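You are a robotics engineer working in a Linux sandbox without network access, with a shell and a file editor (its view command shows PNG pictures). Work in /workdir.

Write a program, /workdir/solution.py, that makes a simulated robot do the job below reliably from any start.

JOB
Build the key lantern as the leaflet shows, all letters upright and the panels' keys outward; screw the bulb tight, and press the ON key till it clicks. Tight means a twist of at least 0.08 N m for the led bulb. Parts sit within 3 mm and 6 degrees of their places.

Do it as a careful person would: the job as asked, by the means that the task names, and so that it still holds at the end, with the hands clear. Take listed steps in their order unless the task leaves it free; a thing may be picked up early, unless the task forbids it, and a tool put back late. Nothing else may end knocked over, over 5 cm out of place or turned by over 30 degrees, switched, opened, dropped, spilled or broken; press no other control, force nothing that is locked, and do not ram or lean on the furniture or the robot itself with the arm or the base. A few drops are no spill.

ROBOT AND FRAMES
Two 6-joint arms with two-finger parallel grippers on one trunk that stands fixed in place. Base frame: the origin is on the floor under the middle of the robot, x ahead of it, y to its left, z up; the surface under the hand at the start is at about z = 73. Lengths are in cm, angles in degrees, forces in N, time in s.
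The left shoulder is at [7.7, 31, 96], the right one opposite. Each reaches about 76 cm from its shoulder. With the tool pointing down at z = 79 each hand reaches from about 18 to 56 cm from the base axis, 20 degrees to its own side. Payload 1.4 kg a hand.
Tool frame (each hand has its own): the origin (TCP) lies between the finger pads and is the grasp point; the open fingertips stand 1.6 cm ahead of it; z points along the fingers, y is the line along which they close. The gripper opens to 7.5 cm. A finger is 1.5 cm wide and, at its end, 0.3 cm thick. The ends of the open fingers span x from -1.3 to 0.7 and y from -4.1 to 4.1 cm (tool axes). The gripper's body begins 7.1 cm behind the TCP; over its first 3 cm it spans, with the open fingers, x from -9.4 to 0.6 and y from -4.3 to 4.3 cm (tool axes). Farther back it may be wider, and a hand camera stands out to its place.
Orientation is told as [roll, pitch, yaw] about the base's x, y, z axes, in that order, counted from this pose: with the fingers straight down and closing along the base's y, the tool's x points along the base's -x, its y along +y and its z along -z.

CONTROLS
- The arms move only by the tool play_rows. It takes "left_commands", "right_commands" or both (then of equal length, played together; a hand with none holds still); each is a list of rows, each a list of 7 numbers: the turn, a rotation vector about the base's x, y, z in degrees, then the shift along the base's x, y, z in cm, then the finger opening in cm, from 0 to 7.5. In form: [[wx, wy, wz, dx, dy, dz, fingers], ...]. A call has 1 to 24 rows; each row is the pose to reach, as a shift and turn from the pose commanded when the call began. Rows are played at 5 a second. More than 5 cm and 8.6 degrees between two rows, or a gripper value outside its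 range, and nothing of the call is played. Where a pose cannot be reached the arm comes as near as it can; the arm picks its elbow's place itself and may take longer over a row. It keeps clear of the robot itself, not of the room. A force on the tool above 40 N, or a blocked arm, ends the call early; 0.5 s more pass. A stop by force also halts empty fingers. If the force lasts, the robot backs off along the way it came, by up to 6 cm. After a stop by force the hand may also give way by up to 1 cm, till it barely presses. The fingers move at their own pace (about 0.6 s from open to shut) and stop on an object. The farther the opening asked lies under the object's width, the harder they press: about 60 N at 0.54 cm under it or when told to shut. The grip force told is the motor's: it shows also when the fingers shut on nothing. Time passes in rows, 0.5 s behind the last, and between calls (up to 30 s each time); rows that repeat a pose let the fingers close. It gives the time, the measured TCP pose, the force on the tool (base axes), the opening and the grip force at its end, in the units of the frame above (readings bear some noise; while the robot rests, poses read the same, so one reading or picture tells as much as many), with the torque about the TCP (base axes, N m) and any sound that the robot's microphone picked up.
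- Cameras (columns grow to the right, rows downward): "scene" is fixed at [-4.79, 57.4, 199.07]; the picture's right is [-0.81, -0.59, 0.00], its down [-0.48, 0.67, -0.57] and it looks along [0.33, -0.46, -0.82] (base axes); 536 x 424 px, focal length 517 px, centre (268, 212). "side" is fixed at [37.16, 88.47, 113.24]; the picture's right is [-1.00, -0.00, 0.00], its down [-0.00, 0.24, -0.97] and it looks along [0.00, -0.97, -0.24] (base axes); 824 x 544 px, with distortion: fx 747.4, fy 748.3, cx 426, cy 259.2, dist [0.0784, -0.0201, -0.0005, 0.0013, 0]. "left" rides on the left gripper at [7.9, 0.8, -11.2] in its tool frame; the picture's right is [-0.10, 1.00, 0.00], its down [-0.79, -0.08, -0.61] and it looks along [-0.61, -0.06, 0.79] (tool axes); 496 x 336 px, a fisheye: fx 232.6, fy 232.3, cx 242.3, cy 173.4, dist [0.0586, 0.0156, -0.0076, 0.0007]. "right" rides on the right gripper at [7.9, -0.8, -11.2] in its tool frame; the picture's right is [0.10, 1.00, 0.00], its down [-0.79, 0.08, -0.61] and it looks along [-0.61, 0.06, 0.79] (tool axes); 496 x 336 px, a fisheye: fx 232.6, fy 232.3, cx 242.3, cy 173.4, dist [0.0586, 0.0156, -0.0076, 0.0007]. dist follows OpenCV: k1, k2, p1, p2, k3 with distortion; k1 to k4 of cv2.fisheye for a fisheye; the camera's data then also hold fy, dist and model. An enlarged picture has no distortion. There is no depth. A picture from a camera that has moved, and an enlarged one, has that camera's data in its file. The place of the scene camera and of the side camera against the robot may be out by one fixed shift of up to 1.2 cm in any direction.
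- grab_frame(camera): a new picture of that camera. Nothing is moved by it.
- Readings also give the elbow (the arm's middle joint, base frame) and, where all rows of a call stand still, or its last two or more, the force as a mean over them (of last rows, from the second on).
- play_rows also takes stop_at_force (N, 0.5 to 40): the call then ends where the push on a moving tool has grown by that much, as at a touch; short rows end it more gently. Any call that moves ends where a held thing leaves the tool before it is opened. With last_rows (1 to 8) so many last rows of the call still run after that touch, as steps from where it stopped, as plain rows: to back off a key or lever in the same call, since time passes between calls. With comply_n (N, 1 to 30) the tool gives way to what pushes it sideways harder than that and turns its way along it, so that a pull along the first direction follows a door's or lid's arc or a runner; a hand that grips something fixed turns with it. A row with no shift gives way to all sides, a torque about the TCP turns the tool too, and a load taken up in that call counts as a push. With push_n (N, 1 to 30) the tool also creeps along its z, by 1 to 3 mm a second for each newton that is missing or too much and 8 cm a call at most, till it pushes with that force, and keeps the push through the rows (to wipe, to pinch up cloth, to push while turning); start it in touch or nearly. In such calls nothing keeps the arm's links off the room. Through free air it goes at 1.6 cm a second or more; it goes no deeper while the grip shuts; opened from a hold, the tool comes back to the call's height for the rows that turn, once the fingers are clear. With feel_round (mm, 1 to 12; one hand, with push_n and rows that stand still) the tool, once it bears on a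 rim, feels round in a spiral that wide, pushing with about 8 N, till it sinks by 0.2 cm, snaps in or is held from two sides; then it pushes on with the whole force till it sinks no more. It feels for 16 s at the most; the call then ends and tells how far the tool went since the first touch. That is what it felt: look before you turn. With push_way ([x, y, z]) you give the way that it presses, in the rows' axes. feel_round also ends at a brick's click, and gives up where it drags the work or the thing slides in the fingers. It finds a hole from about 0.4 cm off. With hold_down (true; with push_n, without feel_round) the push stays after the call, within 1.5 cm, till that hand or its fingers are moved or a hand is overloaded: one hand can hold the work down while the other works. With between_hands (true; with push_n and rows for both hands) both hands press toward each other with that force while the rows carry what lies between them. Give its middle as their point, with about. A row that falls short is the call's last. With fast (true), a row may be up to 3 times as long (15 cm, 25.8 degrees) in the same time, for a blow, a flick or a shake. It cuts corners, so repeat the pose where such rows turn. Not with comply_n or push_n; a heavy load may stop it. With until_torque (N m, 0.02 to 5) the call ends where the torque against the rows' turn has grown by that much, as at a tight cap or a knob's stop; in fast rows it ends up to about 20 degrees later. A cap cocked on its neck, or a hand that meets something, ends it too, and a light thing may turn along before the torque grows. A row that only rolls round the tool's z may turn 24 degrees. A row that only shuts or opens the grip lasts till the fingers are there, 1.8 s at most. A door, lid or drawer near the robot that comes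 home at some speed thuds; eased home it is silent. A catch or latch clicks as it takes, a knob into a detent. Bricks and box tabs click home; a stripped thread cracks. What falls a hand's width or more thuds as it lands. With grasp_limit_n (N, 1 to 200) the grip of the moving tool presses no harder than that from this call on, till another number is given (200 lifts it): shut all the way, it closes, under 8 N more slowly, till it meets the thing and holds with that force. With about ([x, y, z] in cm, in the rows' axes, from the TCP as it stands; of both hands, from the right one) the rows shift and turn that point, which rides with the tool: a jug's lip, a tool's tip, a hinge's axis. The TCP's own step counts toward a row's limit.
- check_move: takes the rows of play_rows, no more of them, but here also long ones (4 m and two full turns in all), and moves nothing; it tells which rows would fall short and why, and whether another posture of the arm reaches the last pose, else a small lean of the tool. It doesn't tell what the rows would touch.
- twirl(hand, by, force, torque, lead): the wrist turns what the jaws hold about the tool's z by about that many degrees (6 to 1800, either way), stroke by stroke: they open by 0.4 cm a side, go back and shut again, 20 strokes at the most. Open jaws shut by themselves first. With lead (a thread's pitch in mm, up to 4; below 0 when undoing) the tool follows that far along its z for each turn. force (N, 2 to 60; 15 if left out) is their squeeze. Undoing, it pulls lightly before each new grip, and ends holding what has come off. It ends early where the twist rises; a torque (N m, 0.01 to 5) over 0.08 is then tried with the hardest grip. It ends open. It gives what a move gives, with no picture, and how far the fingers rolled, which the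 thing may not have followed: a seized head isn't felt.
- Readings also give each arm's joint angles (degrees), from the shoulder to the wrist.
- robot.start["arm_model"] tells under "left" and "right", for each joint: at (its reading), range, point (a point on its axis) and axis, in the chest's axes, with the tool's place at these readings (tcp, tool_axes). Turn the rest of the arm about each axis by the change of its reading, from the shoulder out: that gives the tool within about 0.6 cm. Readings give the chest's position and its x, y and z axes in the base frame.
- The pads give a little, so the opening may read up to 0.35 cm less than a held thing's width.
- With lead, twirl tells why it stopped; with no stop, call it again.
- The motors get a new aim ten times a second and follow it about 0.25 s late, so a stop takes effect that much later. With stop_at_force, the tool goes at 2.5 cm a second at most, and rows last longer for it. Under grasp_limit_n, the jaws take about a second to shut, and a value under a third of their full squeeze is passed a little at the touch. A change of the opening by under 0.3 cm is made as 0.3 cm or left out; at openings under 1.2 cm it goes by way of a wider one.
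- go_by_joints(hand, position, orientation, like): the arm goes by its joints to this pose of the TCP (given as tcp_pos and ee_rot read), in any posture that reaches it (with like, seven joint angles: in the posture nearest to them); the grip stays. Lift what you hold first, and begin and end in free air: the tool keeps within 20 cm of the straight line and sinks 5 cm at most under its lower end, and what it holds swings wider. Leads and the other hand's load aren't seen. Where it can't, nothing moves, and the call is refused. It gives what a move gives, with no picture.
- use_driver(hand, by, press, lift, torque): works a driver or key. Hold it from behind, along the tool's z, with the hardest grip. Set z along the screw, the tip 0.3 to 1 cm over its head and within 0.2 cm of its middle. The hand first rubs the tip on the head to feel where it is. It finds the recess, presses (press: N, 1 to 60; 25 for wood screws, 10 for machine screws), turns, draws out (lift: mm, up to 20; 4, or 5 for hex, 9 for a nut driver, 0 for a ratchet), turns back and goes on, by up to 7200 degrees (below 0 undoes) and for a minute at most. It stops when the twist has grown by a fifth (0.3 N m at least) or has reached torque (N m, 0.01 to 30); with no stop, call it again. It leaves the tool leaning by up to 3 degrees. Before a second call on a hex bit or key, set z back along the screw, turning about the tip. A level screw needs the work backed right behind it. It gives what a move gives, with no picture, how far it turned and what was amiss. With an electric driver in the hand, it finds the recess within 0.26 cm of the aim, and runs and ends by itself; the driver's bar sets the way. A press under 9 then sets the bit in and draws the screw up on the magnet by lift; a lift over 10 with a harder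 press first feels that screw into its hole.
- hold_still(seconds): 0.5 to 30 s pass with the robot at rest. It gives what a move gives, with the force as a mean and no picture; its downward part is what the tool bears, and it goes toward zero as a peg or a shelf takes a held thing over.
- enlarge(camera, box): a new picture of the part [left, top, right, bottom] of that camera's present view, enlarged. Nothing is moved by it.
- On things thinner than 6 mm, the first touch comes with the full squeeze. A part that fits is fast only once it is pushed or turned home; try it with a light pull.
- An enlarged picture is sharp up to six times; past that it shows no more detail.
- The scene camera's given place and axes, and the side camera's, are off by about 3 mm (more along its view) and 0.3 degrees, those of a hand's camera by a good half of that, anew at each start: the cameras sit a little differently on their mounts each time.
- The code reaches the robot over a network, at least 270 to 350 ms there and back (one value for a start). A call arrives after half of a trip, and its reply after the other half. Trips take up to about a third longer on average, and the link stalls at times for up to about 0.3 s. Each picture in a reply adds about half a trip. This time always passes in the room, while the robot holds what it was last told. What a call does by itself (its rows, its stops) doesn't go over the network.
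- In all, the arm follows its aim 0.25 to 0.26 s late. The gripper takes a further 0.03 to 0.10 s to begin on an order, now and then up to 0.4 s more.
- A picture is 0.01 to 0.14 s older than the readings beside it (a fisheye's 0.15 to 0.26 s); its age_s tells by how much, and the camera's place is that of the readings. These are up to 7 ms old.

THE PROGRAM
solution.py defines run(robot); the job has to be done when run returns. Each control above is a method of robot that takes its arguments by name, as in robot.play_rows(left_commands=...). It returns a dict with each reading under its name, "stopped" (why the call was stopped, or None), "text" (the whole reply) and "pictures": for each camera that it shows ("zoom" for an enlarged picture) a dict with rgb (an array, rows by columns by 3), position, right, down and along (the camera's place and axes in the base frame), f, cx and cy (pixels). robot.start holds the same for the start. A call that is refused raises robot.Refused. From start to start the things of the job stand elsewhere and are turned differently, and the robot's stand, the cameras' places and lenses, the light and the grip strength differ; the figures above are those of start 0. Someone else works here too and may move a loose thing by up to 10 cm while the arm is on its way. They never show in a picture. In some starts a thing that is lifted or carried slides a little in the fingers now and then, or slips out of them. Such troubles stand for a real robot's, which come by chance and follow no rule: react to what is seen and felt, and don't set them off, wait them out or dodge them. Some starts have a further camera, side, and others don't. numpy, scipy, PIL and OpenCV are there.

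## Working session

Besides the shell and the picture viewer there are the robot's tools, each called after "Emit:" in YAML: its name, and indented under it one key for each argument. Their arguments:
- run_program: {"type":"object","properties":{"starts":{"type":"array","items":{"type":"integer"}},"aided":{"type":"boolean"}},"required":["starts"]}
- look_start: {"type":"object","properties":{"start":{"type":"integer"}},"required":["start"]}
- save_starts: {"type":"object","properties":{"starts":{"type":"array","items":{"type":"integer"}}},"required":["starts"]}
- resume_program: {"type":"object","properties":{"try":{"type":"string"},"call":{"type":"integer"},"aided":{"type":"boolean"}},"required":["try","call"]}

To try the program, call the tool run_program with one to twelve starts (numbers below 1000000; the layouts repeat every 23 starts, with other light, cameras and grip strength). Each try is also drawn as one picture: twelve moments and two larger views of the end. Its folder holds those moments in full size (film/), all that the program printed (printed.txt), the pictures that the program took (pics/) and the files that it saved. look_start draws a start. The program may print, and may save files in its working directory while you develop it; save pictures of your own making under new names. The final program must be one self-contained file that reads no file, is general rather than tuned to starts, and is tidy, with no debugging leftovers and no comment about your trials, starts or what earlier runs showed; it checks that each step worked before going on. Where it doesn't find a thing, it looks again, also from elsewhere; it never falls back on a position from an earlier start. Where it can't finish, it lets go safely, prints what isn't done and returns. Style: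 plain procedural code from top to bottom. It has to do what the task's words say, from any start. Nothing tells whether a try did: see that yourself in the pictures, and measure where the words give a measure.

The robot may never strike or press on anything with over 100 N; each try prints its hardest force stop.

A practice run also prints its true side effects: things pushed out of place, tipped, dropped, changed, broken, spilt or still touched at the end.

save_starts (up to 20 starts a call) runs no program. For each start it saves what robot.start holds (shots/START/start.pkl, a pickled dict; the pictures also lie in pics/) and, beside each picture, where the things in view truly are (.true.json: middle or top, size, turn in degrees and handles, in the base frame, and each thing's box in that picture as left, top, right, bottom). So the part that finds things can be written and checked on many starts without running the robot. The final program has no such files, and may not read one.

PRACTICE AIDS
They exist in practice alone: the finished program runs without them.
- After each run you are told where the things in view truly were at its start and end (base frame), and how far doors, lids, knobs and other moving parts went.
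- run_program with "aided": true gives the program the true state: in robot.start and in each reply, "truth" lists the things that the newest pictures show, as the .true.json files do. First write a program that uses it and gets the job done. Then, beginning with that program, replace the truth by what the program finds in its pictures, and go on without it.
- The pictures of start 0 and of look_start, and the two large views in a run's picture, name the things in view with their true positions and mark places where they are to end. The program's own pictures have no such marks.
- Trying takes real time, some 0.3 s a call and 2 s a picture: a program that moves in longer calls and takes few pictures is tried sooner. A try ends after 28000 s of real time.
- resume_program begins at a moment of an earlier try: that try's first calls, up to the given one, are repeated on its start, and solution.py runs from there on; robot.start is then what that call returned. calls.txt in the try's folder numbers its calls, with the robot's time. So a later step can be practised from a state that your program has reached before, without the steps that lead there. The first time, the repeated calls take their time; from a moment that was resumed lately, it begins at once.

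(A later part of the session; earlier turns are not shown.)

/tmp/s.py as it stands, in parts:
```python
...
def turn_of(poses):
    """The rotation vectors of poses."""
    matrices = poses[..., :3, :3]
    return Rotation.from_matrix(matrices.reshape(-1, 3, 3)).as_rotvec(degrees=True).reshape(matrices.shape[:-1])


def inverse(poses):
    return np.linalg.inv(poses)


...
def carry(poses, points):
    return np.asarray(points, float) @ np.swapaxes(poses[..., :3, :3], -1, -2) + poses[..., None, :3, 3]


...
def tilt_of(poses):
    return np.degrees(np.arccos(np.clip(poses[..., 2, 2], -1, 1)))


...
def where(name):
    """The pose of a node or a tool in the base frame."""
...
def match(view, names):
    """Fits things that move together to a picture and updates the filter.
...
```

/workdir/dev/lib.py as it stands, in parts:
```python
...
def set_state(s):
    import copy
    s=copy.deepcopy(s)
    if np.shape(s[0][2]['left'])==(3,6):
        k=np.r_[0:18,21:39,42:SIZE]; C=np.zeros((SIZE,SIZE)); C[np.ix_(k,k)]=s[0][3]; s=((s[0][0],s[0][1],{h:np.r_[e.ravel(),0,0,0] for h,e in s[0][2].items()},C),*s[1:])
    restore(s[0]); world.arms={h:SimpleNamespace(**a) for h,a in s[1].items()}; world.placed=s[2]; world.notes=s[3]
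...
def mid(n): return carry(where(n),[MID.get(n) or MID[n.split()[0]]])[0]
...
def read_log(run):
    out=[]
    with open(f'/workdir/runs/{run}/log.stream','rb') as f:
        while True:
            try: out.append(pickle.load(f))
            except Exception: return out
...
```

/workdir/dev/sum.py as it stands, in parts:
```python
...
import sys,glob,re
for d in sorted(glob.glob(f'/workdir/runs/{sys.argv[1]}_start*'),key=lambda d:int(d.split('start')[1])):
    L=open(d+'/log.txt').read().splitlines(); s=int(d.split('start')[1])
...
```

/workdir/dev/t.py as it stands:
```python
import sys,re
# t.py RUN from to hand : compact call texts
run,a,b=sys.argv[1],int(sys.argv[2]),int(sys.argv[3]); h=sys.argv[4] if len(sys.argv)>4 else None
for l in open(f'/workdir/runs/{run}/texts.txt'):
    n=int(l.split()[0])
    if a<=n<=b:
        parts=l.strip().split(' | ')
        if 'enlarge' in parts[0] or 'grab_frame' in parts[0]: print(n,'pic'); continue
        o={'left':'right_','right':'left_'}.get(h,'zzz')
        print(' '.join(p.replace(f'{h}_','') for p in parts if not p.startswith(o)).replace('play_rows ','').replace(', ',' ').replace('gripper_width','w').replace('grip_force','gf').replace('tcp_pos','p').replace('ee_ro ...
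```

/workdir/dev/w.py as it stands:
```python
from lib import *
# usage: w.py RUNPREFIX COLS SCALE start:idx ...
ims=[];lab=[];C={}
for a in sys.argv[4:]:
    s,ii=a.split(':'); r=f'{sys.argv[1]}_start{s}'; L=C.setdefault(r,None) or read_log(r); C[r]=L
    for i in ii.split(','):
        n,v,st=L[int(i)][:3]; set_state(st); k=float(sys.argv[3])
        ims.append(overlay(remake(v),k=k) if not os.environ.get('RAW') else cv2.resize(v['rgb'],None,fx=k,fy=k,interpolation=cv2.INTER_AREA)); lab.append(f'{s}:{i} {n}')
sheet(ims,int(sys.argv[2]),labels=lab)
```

```bash
cd /workdir && sed -n '184,225p' runs/032_start122/log.txt | grep -v "refit.* 1\. " | sed 's/  */ /g' | cut -c1-110; echo; sed -n '242,262p' runs/032_start116/log.txt | sed 's/  */ /g' | cut -c1-110; grep -h "plan panel" runs/032_*/log.txt | cut -d' ' -f4- | tr '\n' ';'
```

```text
184 c361 t=644 onward panel 1 (0, 1, 43)
185 c364 t=656 refit panel 1 [ 0.8 12. 1.71 5.87 8.68]
187 c371 t=666 hover panel 1 [ 0.03 0.18 12.46 0.34 0.25 0.18]
188 c372 t=670 landed panel 1 [ 0.41 0.14 12.34 -0.39 -1.98 0.02]
189 c373 t=670 refit panel 1 [0.83 4. 9.18 9.75 9.29]
190 c373 t=670 seen panel 1 [ 0.21 0.16 12.54 0.13 -2.25 1.31]
191 c374 t=673 nudged panel 1 [ 0.44 -0.05 12.47 -0.46 -2.52 -0.15]
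193 c375 t=673 seen panel 1 [ 0.39 -0.02 12.56 -0.68 -2.5 0.76]
194 c376 t=677 nudged panel 1 [ 0.56 -0.05 12.68 -0.29 -2.84 0. ]
196 c377 t=677 seen panel 1 [ 0.45 0.02 12.58 -0.15 -2.76 0.34]
197 c378 t=680 nudged panel 1 [ 0.69 -0.02 12.64 -0.32 -3.25 -0.13]
200 c385 t=688 hover panel 1 [-0.04 0.19 12.72 0.38 0.13 0.04]
201 c386 t=692 landed panel 1 [ 0.41 0.14 12.54 -1.01 -1.38 0.31]
203 c387 t=692 seen panel 1 [ 0.35 0.2 12.61 -1.13 -1.37 0.37]
204 c388 t=696 nudged panel 1 [ 0.56 -0.02 12.65 -1.07 -2.05 0.19]
206 c389 t=696 seen panel 1 [ 0.43 0.05 12.6 -1.06 -1.87 0.33]
207 c390 t=699 nudged panel 1 [ 0.58 -0. 12.63 -0.87 -2.14 0.07]
209 c391 t=699 seen panel 1 [ 0.42 0.05 12.59 -0.8 -1.9 0.1 ]
210 c392 t=703 nudged panel 1 [ 0.65 -0.05 12.63 -0.91 -2.51 0.17]
213 c401 t=713 hover panel 1 [ 0.03 0.2 12.64 0.42 0.1 0.06]
214 c402 t=717 landed panel 1 [ 0.47 0.17 12.55 -0.91 -1.54 0.26]
216 c403 t=717 seen panel 1 [ 0.32 0.21 12.6 -0.93 -1.48 0.09]
217 c404 t=720 nudged panel 1 [ 0.52 -0.01 12.6 -1.12 -2.13 0.19]
219 c405 t=720 seen panel 1 [ 0.38 0.06 12.59 -1.13 -2.02 0.23]
220 c406 t=724 nudged panel 1 [ 0.39 -0.14 12.64 -1.13 -2.08 -0.05]
222 c407 t=724 seen panel 1 [ 0.42 0.02 12.59 -1.09 -2.12 0.21]
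223 c408 t=727 nudged panel 1 [ 0.55 -0. 12.61 -0.87 -2.32 -0.14]

241 c464 t=892 plan panel 4 ('left', 60, 60, False)
242 c466 t=897 refit panel 4 [ 0.87 4. 40.48 45.69 43.98]
243 c470 t=902 refit panel 4 [ 0.74 1. 34.38 34.09 32.9 ]
244 c474 t=909 closed panel 4 [ 0.43 -0.07 -0.49 -0.51 -9.5 0.47 -0.49]
245 c476 t=911 refit panel 4 [ 0.81 1. 20.23 19.11 19.99]
246 c476 t=911 onward panel 4 (0, 1, 23)
247 c479 t=921 refit panel 4 [ 0.86 1. 22.96 22.07 21.34]
248 c483 t=926 refit panel 4 [ 0.83 1. 21.59 20.01 19.41]
249 c486 t=931 hover panel 4 [-0.4 0.36 12.37 1.54 0.81 -0.09]
250 c487 t=934 landed panel 4 [ 0.14 0.34 11.26 0.5 -0.32 0.19]
251 c488 t=934 refit panel 4 [ 0.83 1. 21.22 20.41 19.44]
252 c488 t=934 seen panel 4 [ 0.12 0.45 11.23 0.65 0.04 0.33]
253 c489 t=938 nudged panel 4 [-0.34 -0.64 11.28 -1.15 -0.03 -0.57]
254 c490 t=938 refit panel 4 [ 0.85 1. 22.88 20.11 20.25]
255 c490 t=938 seen panel 4 [-0.38 -0.65 11.28 -1.19 -0.2 -0.55]
256 c491 t=942 nudged panel 4 [ 0.39 0.73 11.23 0.96 -1.17 1.11]
257 c492 t=942 refit panel 4 [ 0.81 1. 19.86 18.88 18.29]
258 c492 t=942 seen panel 4 [ 0.23 0.69 11.12 0.89 -1.04 1.21]
259 c493 t=945 nudged panel 4 [ 0.14 0.09 11.19 -0.13 -0.54 0.22]
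260 c495 t=947 refit panel 4 [ 0.85 1. 22.25 20.46 19.55]
261 c499 t=952 refit panel 4 [ 0.83 1. 21.26 19.9 19. ]
plan panel 1 ('right', 18, 45, False);plan panel 1 ('right', 12, 28, False);plan panel 1 ('left', 25, 15, False);plan panel 2 ('left', 41, 30, False);plan panel 3 ('left', 16, 30, False);plan panel 4 ('left', 60, 60, False);plan panel 1 ('left', 12, 25, False);plan panel 1 ('left', 47, 20, False);plan panel 1 ('left', 30, 30, False);plan panel 2 ('left', 15, 30, False);plan panel 1 ('right', 13, 25, False);plan panel 1 ('left', 18, 30, False);plan panel 2 ('left', 13, 20, False);plan panel 3 ('left', 18, 30, False);plan panel 4 ('left', 39, 26, False);
```

```bash
cd /workdir && cat > dev/ins.py <<'E'
"""ins.py RUNPREFIX KIND: hover -> landed for each attempt"""
import sys,glob,re
for d in sorted(glob.glob(f'/workdir/runs/{sys.argv[1]}_start*'),key=lambda d:int(d.split('start')[1])):
    out='';last=None
    for l in open(d+'/log.txt'):
        m=re.match(r' *(\d+) c\d+ t=\d+ (plan|hover|landed|seen|nudged|sunk|left|pecked) ('+sys.argv[2]+r'[ 1-4]*?) (.*)',l)
        if not m: continue
        if m[2]=='plan': out+=f"\n{d.split('start')[1]}:{m[1]} {m[4].replace(', False','').replace(chr(39),'')}"; continue
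        v=[float(x) for x in m[4].strip('[] \n').split()]
        out+={'hover':' H(%.2f %.2f %.1f)'%tuple(v[:3]),'landed':' L(%.2f %.2f %.1f)'%tuple(v[:3]),'seen':'','nudged':' n%.1f'%v[2],'pecked':' p%.1f'%v[2],'sunk':' s%.1f'%v[2] if v[2]<2 else '','left':' => %.2f %.2f %.2f'%tuple(v[:3])}[m[2]]
    print(out.strip().replace('0.','.')[:int(sys.argv[3]) if len(sys.argv)>3 else 900]) if out else 0
E
python3 dev/ins.py 032 panel 600; echo; python3 dev/ins.py 032 post 800
```

```text
Traceback (most recent call last):
  File "/workdir/dev/ins.py", line 9, in <module>
    v=[float(x) for x in m[4].strip('[] \n').split()]
       ~~~~~^^^
ValueError: could not convert string to float: '[-0.13'
Traceback (most recent call last):
  File "/workdir/dev/ins.py", line 9, in <module>
    v=[float(x) for x in m[4].strip('[] \n').split()]
       ~~~~~^^^
ValueError: could not convert string to float: '['
```

```bash
cd /workdir && sed -i "s/v=\[float(x) for x in m\[4\].strip('\[\] \\\\n').split()\]/v=[float(x) for x in m[4].split('[')[1].strip('] ').split()]/" dev/ins.py; python3 dev/ins.py 032 panel 600; echo; python3 dev/ins.py 032 post 600
```

```text
115:265 1 (right, 18, 45) H(-.13 -.12 12.7) L(-.23 -.19 1.2) s1.1 s.1 => -.83 -.07 .53
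115:282 1 (right, 12, 28) H(-.05 -.06 12.9) L(-.03 -.14 1.4) s1.4 s.1 => .04 -.03 .04
116:174 1 (left, 25, 15) H(-.18 .29 12.5) L(-.21 .18 1.2) s1.8 s.2 => .03 .03 .11
116:191 2 (left, 41, 30) H(-.04 .28 12.6) L(-.06 .42 1.0) s.9 s-.0 => -.03 .01 .02
116:208 3 (left, 16, 30) H(.10 .20 12.7) L(.07 .16 12.3) n12.1 n12.1 n11.6 H(.11 -.01 12.8) L(-.08 .18 11.6) n1.6 s-.1 => -.05 -.03 -.03
116:241 4 (left, 60, 60) H(-.40 .36 12.4) L(.14 .34 11.3) n11.3 n11.2 n11.2 H(-.24 .51 12.2) L(.16 .38 11.2) n1.8 n1.8 s-.1
117:201 1 (left, 12, 25)
122:179 1 (left, 47, 20) H(.03 .18 12.5) L(.41 .14 12.3) n12.5 n12.7 n12.6 H(-.04 .19 12.7) L(.41 .14 12.5) n12.7 n12.6 n12.6 H(.03 .20 12.6) L(.47 .17 12.6) n12.6 n12.6 n12.6 H(-.13 .22 12.7) L(.40 .14 12.6) n12.6 n12.6 n12.5 H(-.01 .22 12.7) L(.32 .13 12.5) n12.5 n12.6 n12.6 H(.04 .12 12.7) L(.39 .16 12.5) n12.6 n12.5 n12.5
123:189 1 (left, 30, 30) H(.02 .11 12.8) L(-.08 .23 1.4) s.1 => -.03 .05 .05
123:206 2 (left, 15, 30) H(.13 .08 12.6) L(-.10 .40 1.4) s1.9 s.1 => .01 .05 .09
124:205 1 (right, 13, 25) H(.06 .06 12.8) L(-.05 .00 1.6) s.1 => .08 .01 .05
125:186 1 (left, 18, 30) H(.01 .03 12.8) L(-.08 .06 1.4) s1.8 s.1 => .02 .02 .06
125:203 2 (left, 13, 20) H(.17 -.01 12.9) L(-.06 .14 1.5) s1.6 s.0 => -.00 -.02 -.03
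125:220 3 (left, 18, 30) H(.31 -.22 13.4) L(.01 -.05 11.2) n11.2 n11.4 n11.2 H(-.07 .00 12.7) L(-.05 -.02 1.5) s1.8 s.0 => -.01 -.03 -.01
125:250 4 (left, 39, 26) H(.06 -.03 12.8) L(-.08 .05 1.4) s1.1 s.1 => -.07 -.02 .06

115:188 1 (right, 13, 30) H(.07 -.02 2.5) L(.04 .01 1.1) s-.1 => .05 .03 -.01
115:202 2 (right, 13, 29) H(-.02 -.09 2.4) L(-.08 -.06 1.0) s-.1 => -.00 -.02 .09
115:216 3 (right, 14, 36) H(-.09 -.07 2.4) L(.17 .16 2.0) n2.2 n2.0 n2.1 H(-.03 -.07 2.6) L(.03 .03 1.9) n1.6 s-.1 => .00 .04 .04
115:248 4 (right, 14, 36) H(.07 -.03 2.5) L(-.06 -.05 1.8) n1.1 s.1 => -.02 .04 .11
116:115 1 (right, 12, 30) H(-.18 -.17 2.5) L(.06 -.01 1.2) s-.2 => .04 .02 -.01
116:129 2 (right, 13, 29) H(-.07 -.05 2.4) L(.05 .06 1.2) s-.1 => .01 -.04 .04
116:143 3 (right, 20, 47) H(-.00 -.18 2.3) L(.06 .01 1.1) s-.2 => -.09 .07 .01
116:157 4 (right, 16, 41) H(.00 -.00 2.5) L(-.13 -.06 2.0) n1.1 s-.1 => .02 .10 .05
117:145 1 (right, 11, 24) H(.22 -.15 2.7) L(.16 .13 1.0) s-.2 => .29 -.02 -.17
117:159 2 (right, 8, 18) H(-.03 .25 2.4) L(.12 .01 1.1) s-.0 => .00 -.01 .02
117:173 3 (right, 9, 17) H(-.01 .27 2.3) L(.12 .01 1.0) s-.1 => .05 -.05 -.02
117:187 4 (right, 8, 18) H(.15 .00 2.5) L(.17 -.00 1.0) s-.1 => .21 .01 -.11
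121:110 1 (right, 14, 36) H(-.16 .13 2.3) L(.07 -.11 1.8) n1.0 s-.1 => .04 -.30 -.03
121:127 2 (right, 14, 35) H(-.13 .23 2.3) L(.00 .01 1.1) s.0 => .05 .03 .13
121:141 3 (right, 15, 36) H(.06 .02 2.5) L(-.03 .10 1.0) s-.2 => .09 .01 -.03
121:155 4 (right, 14, 36) H(-.04 -.01 2.6) L(.04 .14 1.0) s-.1 => .01 .02 -.06
122:110 1 (right, 14, 29) H(.09 .01 2.5) L(-.24 -.11 1.8) n1.8 n1.7 n1.6 H(-.28 -.15 2.1) L(.14 -.01 1.2) s-.3 => -.02 .16 -.19
122:137 2 (right, 9, 16) H(.15 .13 2.5) L(-.01 -.01 1.1) s-.0 => .00 -.03 .03
122:151 3 (right, 9, 17) H(.05 .17 2.5) L(-.01 -.12 .9) s-.1 => -.10 -.00 -.05
122:165 4 (right, 9, 17) H(.12 .09 2.5) L(.08 .05 .9) s-.2 => .00 .06 -.01
123:130 1 (right, 17, 41) H(.03 -.10 2.5) L(-.06 -.05 1.1) s-.2 => -.02 .14 -.16
123:144 2 (right, 14, 31) H(-.08 .03 2.4) L(-.01 -.08 2.0) n.9 s-.0 => -.05 -.00 .10
123:161 3 (right, 13, 30) H(.21 .13 2.7) L(-.02 .07 1.1) s-.2 => .04 .03 .03
123:175 4 (right, 13, 35) H(.00 -.03 2.5) L(-.04 .31 1.1) s.2 => -.01 .18 -.01
124:149 1 (right, 5, 1) H(-.00 .06 2.5) L(.07 .01 1.1) s-.2 => .10 .02 -.01
124:163 2 (right, 6, 5) H(-.09 -.01 2.5) L(-.16 .14 1.1) s-.1 => -.02 .03 .03
124:177 3 (right, 7, 11) H(.04 .10 2.5) L(-.15 .18 1.2) s-.1 => -.03 .02 -.11
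124:191 4 (right, 8, 17) H(-.04 .09 2.4) L(-.26 .04 1.0) s-.0 => -.02 -.09 -.06
125:127 1 (right, 15, 36) H(.02 -.05 2.4) L(.01 .03 1.1) s-.0 => .05 .02 -.01
125:141 2 (right, 16, 35) H(.16 -.10 2.5) L(.05 .12 1.1) s.1 => .03 -.02 .01
125:155 3 (right, 16, 36) H(.12 .08 2.5) L(-.06 .01 1.7) n1.2 s-.2 => -.05 .30 -.09
125:172 4 (right, 16, 41) H(.11 -.21 2.4) L(-.06 -.06 1.2) s-.0 => -.03 .04 .00
```

```bash
cd /workdir/dev && sed -i "s/replace('0.','.')/replace(' 0.',' .').replace('(0.','(.').replace('-0.','-.')/" ins.py; python3 - <<'E'
from lib import *
for r,i in (('032_start122',200),('032_start125',250),('032_start116',241)):
    L=read_log(r); set_state(L[i][2]); print(r,[ (carry(world.poses[p],[(0,0,12)])[0]).round(2) for p in POSTS])
E
python3 w.py 032 2 1.6 122:186,189,199,202
```

```text
032_start122 [array([ 5.01,  4.96, 12.01]), array([-5.01, -5.02, 12.  ]), array([ 5.24, -5.06, 11.98]), array([-5.04,  5.01, 11.92])]
032_start125 [array([ 5.  , -4.99, 12.02]), array([-5.02, -5.01, 12.  ]), array([ 5.,  5., 12.]), array([-5.01,  5.01, 12.05])]
032_start116 [array([ 5.  , -5.02, 11.95]), array([-4.97, -5.01, 11.97]), array([ 5.03,  4.98, 11.96]), array([-4.97,  5.04, 12.02])]
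```

View /workdir/m.png

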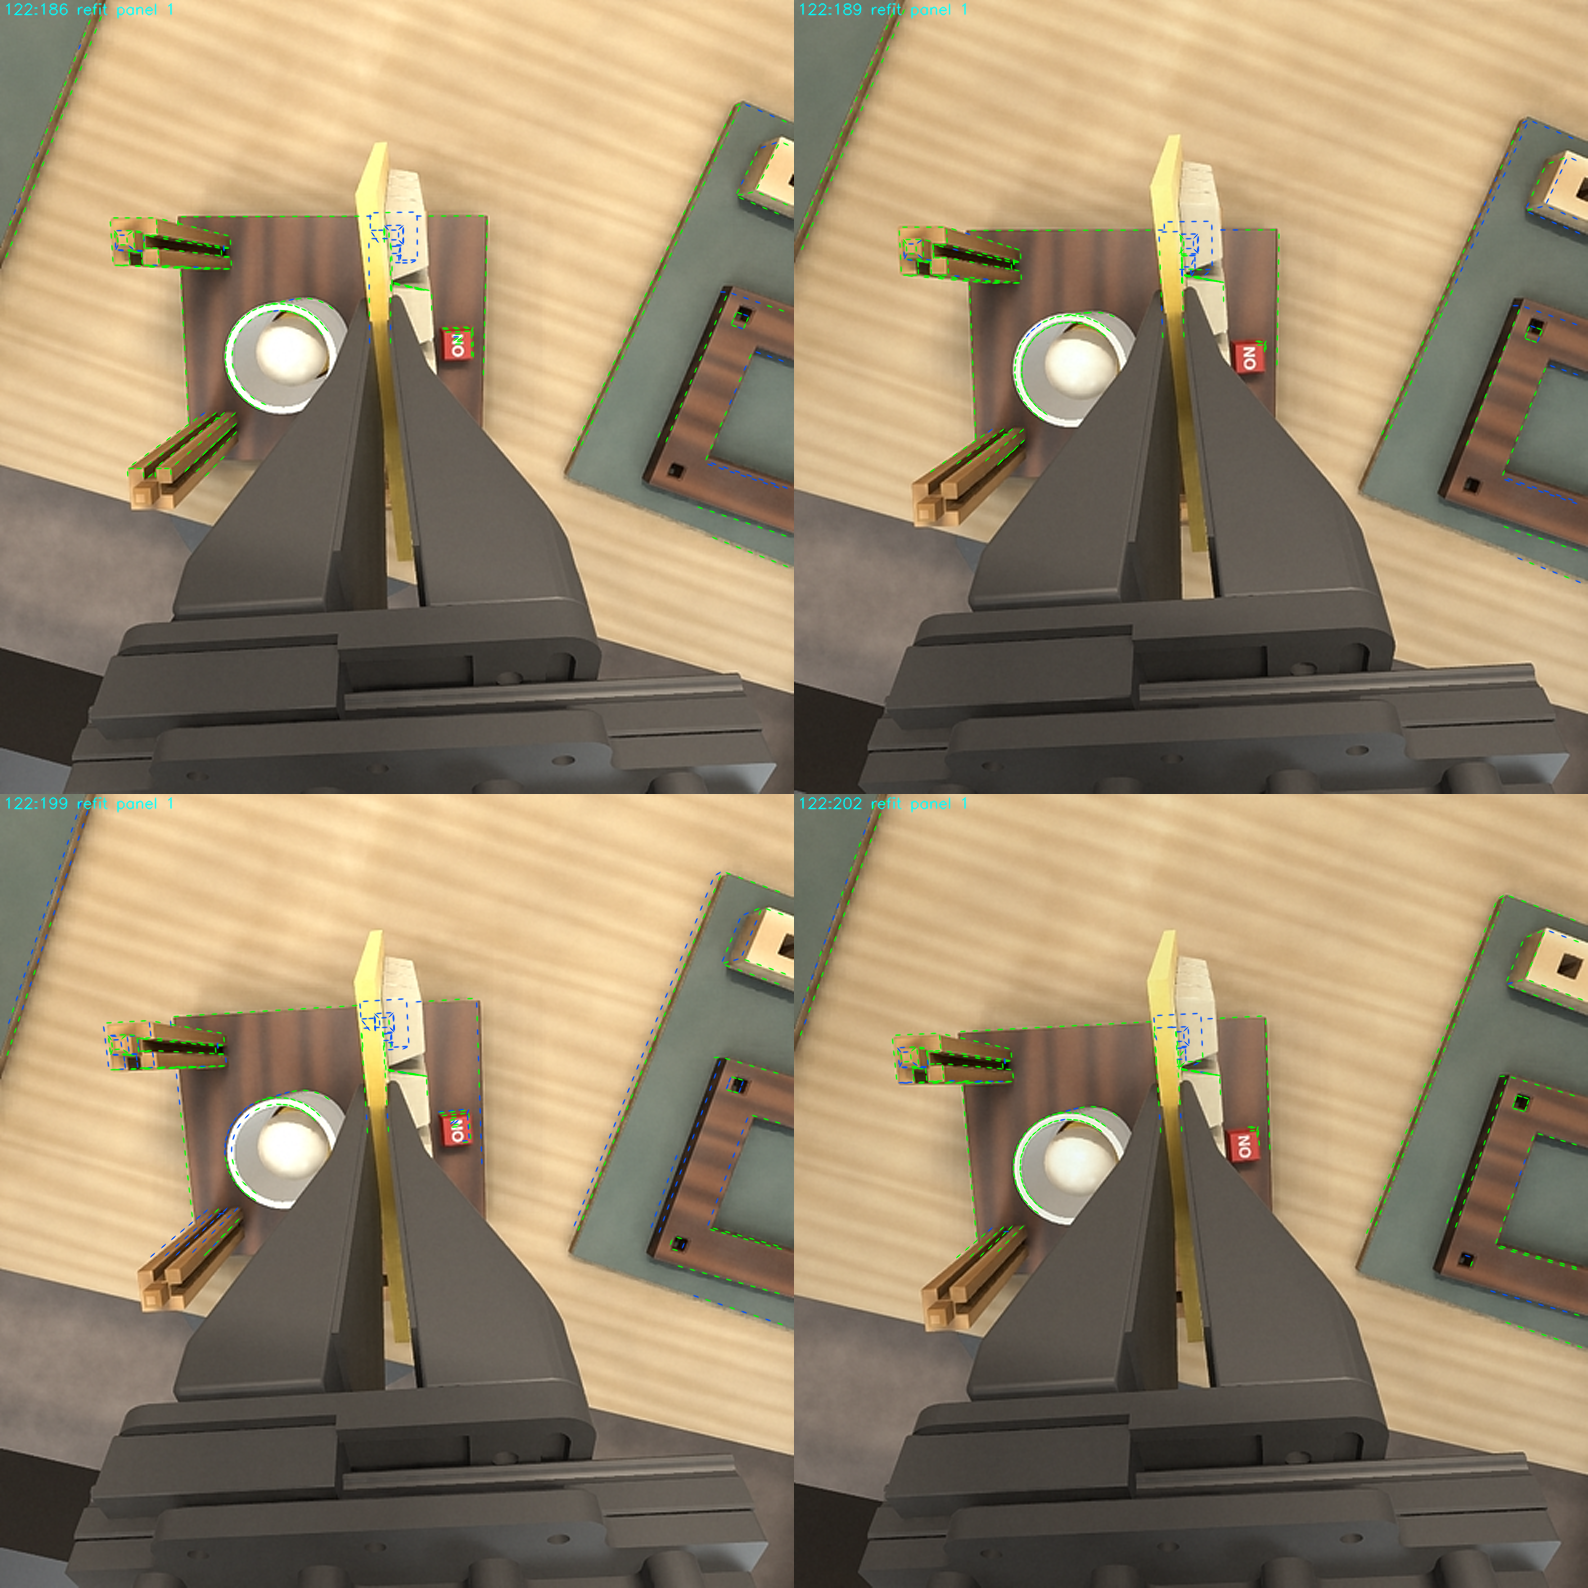

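```bash
cd /workdir/dev && python3 - <<'E'
from lib import *
L=read_log('032_start122')
for i in (181,182,183,185,186,189,199,202):
    e=L[i]; set_state(e[2]); t=[t for t in e[5] or [] if 'cream' in t['name']]; t=min(t,key=lambda t:norm(np.array(t['centre'])-mid('panel 1'))) if t else None
    P=world.poses['panel 1']; print(i,e[0],e[3] if 'refit' in e[0] else '',world.parents['panel 1'],P[:3,3],turn_of(inverse(P)@DOWN),'belief',mid('panel 1'),round(tilt_of(where('panel 1')),1),'true',t and (t['centre'],t['tilt']))
E
python3 dev/t.py 2>/dev/null; cd ..; python3 dev/t.py 032_start122 358 364 left | cut -c1-150; cd dev; python3 w.py 032 2 1.2 122:183,185
```

```text
181 refit panel 1 [np.float64(0.8185849540662338), 12.0, np.float64(25.43087795022503), np.float64(24.74786596258131), np.float64(27.122903920102143)] panel board [-4.88 -8.1   0.48] [   0.23 -179.93    3.5 ] belief [38.81 36.39 80.04] 1.6 true ([39.3, 36.6, 79.4], 2)
182 closed panel 1  panel board [-4.88 -8.1   0.48] [   0.23 -179.93    3.5 ] belief [38.81 36.39 80.04] 1.6 true ([39.3, 36.6, 79.4], 3)
183 refit panel 1 [np.float64(0.7286727095076521), 1.0, np.float64(13.625863703187896), np.float64(12.867932808982536), np.float64(2.96574985356611)] left [-4.52 -0.1   9.45] [  31.44   -0.48 -176.68] belief [38.78 36.3  84.02] 2.0 true ([39.4, 36.7, 83.3], 3)
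185 refit panel 1 [np.float64(0.8003161337363863), 12.0, np.float64(1.7056034133212874), np.float64(5.869455859977697), np.float64(8.6849666639864)] left [-6.53 -0.6   7.87] [  42.69   -1.55 -169.69] belief [37.21 -5.54 95.82] 8.8 true ([39.7, -5.1, 93.7], 8)
186 refit panel 1 [np.float64(0.8300612304956971), 1.0, np.float64(10.653390325257906), np.float64(8.854649148232443), np.float64(9.750284417791503)] left [-6.69 -0.61  7.73] [  43.68   -1.52 -169.41] belief [38.96 -5.43 94.87] 1.5 true ([41.7, -4.6, 93.3], 16)
189 refit panel 1 [np.float64(0.8295408130224383), 4.0, np.float64(9.181411452384598), np.float64(9.751998552036998), np.float64(9.28661450401685)] left [-6.59 -0.66  7.6 ] [  43.46   -2.94 -170.94] belief [39.28 -5.24 94.21] 1.7 true ([42.0, -4.5, 92.6], 19)
199 refit panel 1 [np.float64(0.877280130552278), 1.0, np.float64(11.30592669492016), np.float64(10.043523210992623), np.float64(10.159585506030703)] left [-6.61 -0.52  7.54] [  43.79   -3.28 -172.42] belief [39.04 -5.26 94.82] 1.2 true ([41.8, -4.5, 93.0], 16)
202 refit panel 1 [np.float64(0.8510037046725006), 1.0, np.float64(10.079316749646829), np.float64(9.353908899655545), np.float64(7.530715120899519)] left [-6.58 -0.51  7.55] [  43.58   -3.28 -172.58] belief [39.35 -4.99 94.34] 1.4 true ([42.2, -4.3, 92.7], 18)
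358 {} [4] t: 640.9 p: [39.07 35.56 84.74] r: [-2.6 19.7 79.1] force: [-0.1 0.0 1.4] torque: [-0.01 -0.05 0.01] w: 2.07 gf: 0.1 left joints allow a tu
359 {'grasp_limit_n': 50} [4] t: 642.5 p: [39.11 35.59 84.77] r: [-2.8 19.7 79.0] force: [-0.6 0.3 0.2] mean force: [0.09 -0.33 0.33] torque: [0.01 -0
360 {} [5] t: 644.4 p: [39.19 35.56 88.73] r: [-3.1 19.4 78.9] force: [-0.3 -0.3 -1.6] torque: [-0.02 -0.04 0.0] w: 0.33 gf: 55.6 left joints allow a 
361 pic
362 {} [24] t: 651.3 p: [41.22 19.63 101.65] r: [8.6 -7.3 -56.6] force: [-2.8 2.5 -3.4] torque: [-0.03 0.03 -0.04] w: 0.33 gf: 54.5 left joints allow 
363 {} [19] t: 655.9 p: [39.83 -4.84 100.07] r: [0.9 20.5 -162.9] force: [-2.0 3.7 -1.6] torque: [-0.01 0.01 0.03] w: 0.33 gf: 55.2 left joints allow 
364 pic
```

View /workdir/m.png

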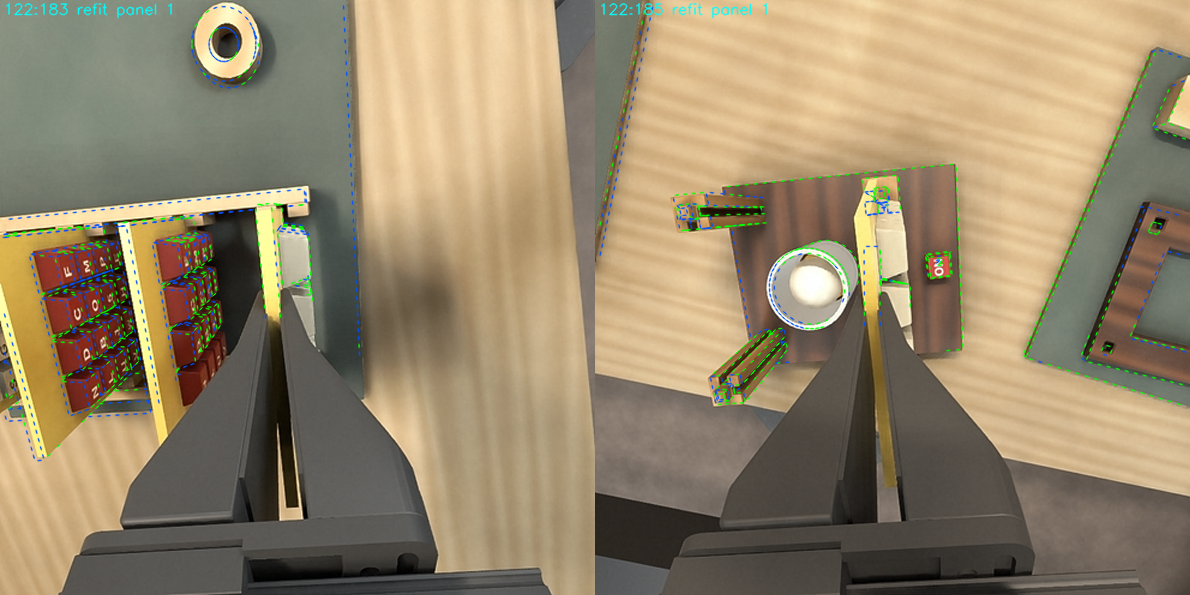

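```bash
cd /workdir; wc -l src/*
```

```text
    97 src/10_geometry.py
   212 src/20_shapes.py
    77 src/30_kinematics.py
   143 src/40_belief.py
   292 src/50_motion.py
   244 src/60_vision.py
   314 src/70_finding.py
   211 src/80_planning.py
   308 src/90_skills.py
   110 src/95_job.py
  2008 total
```

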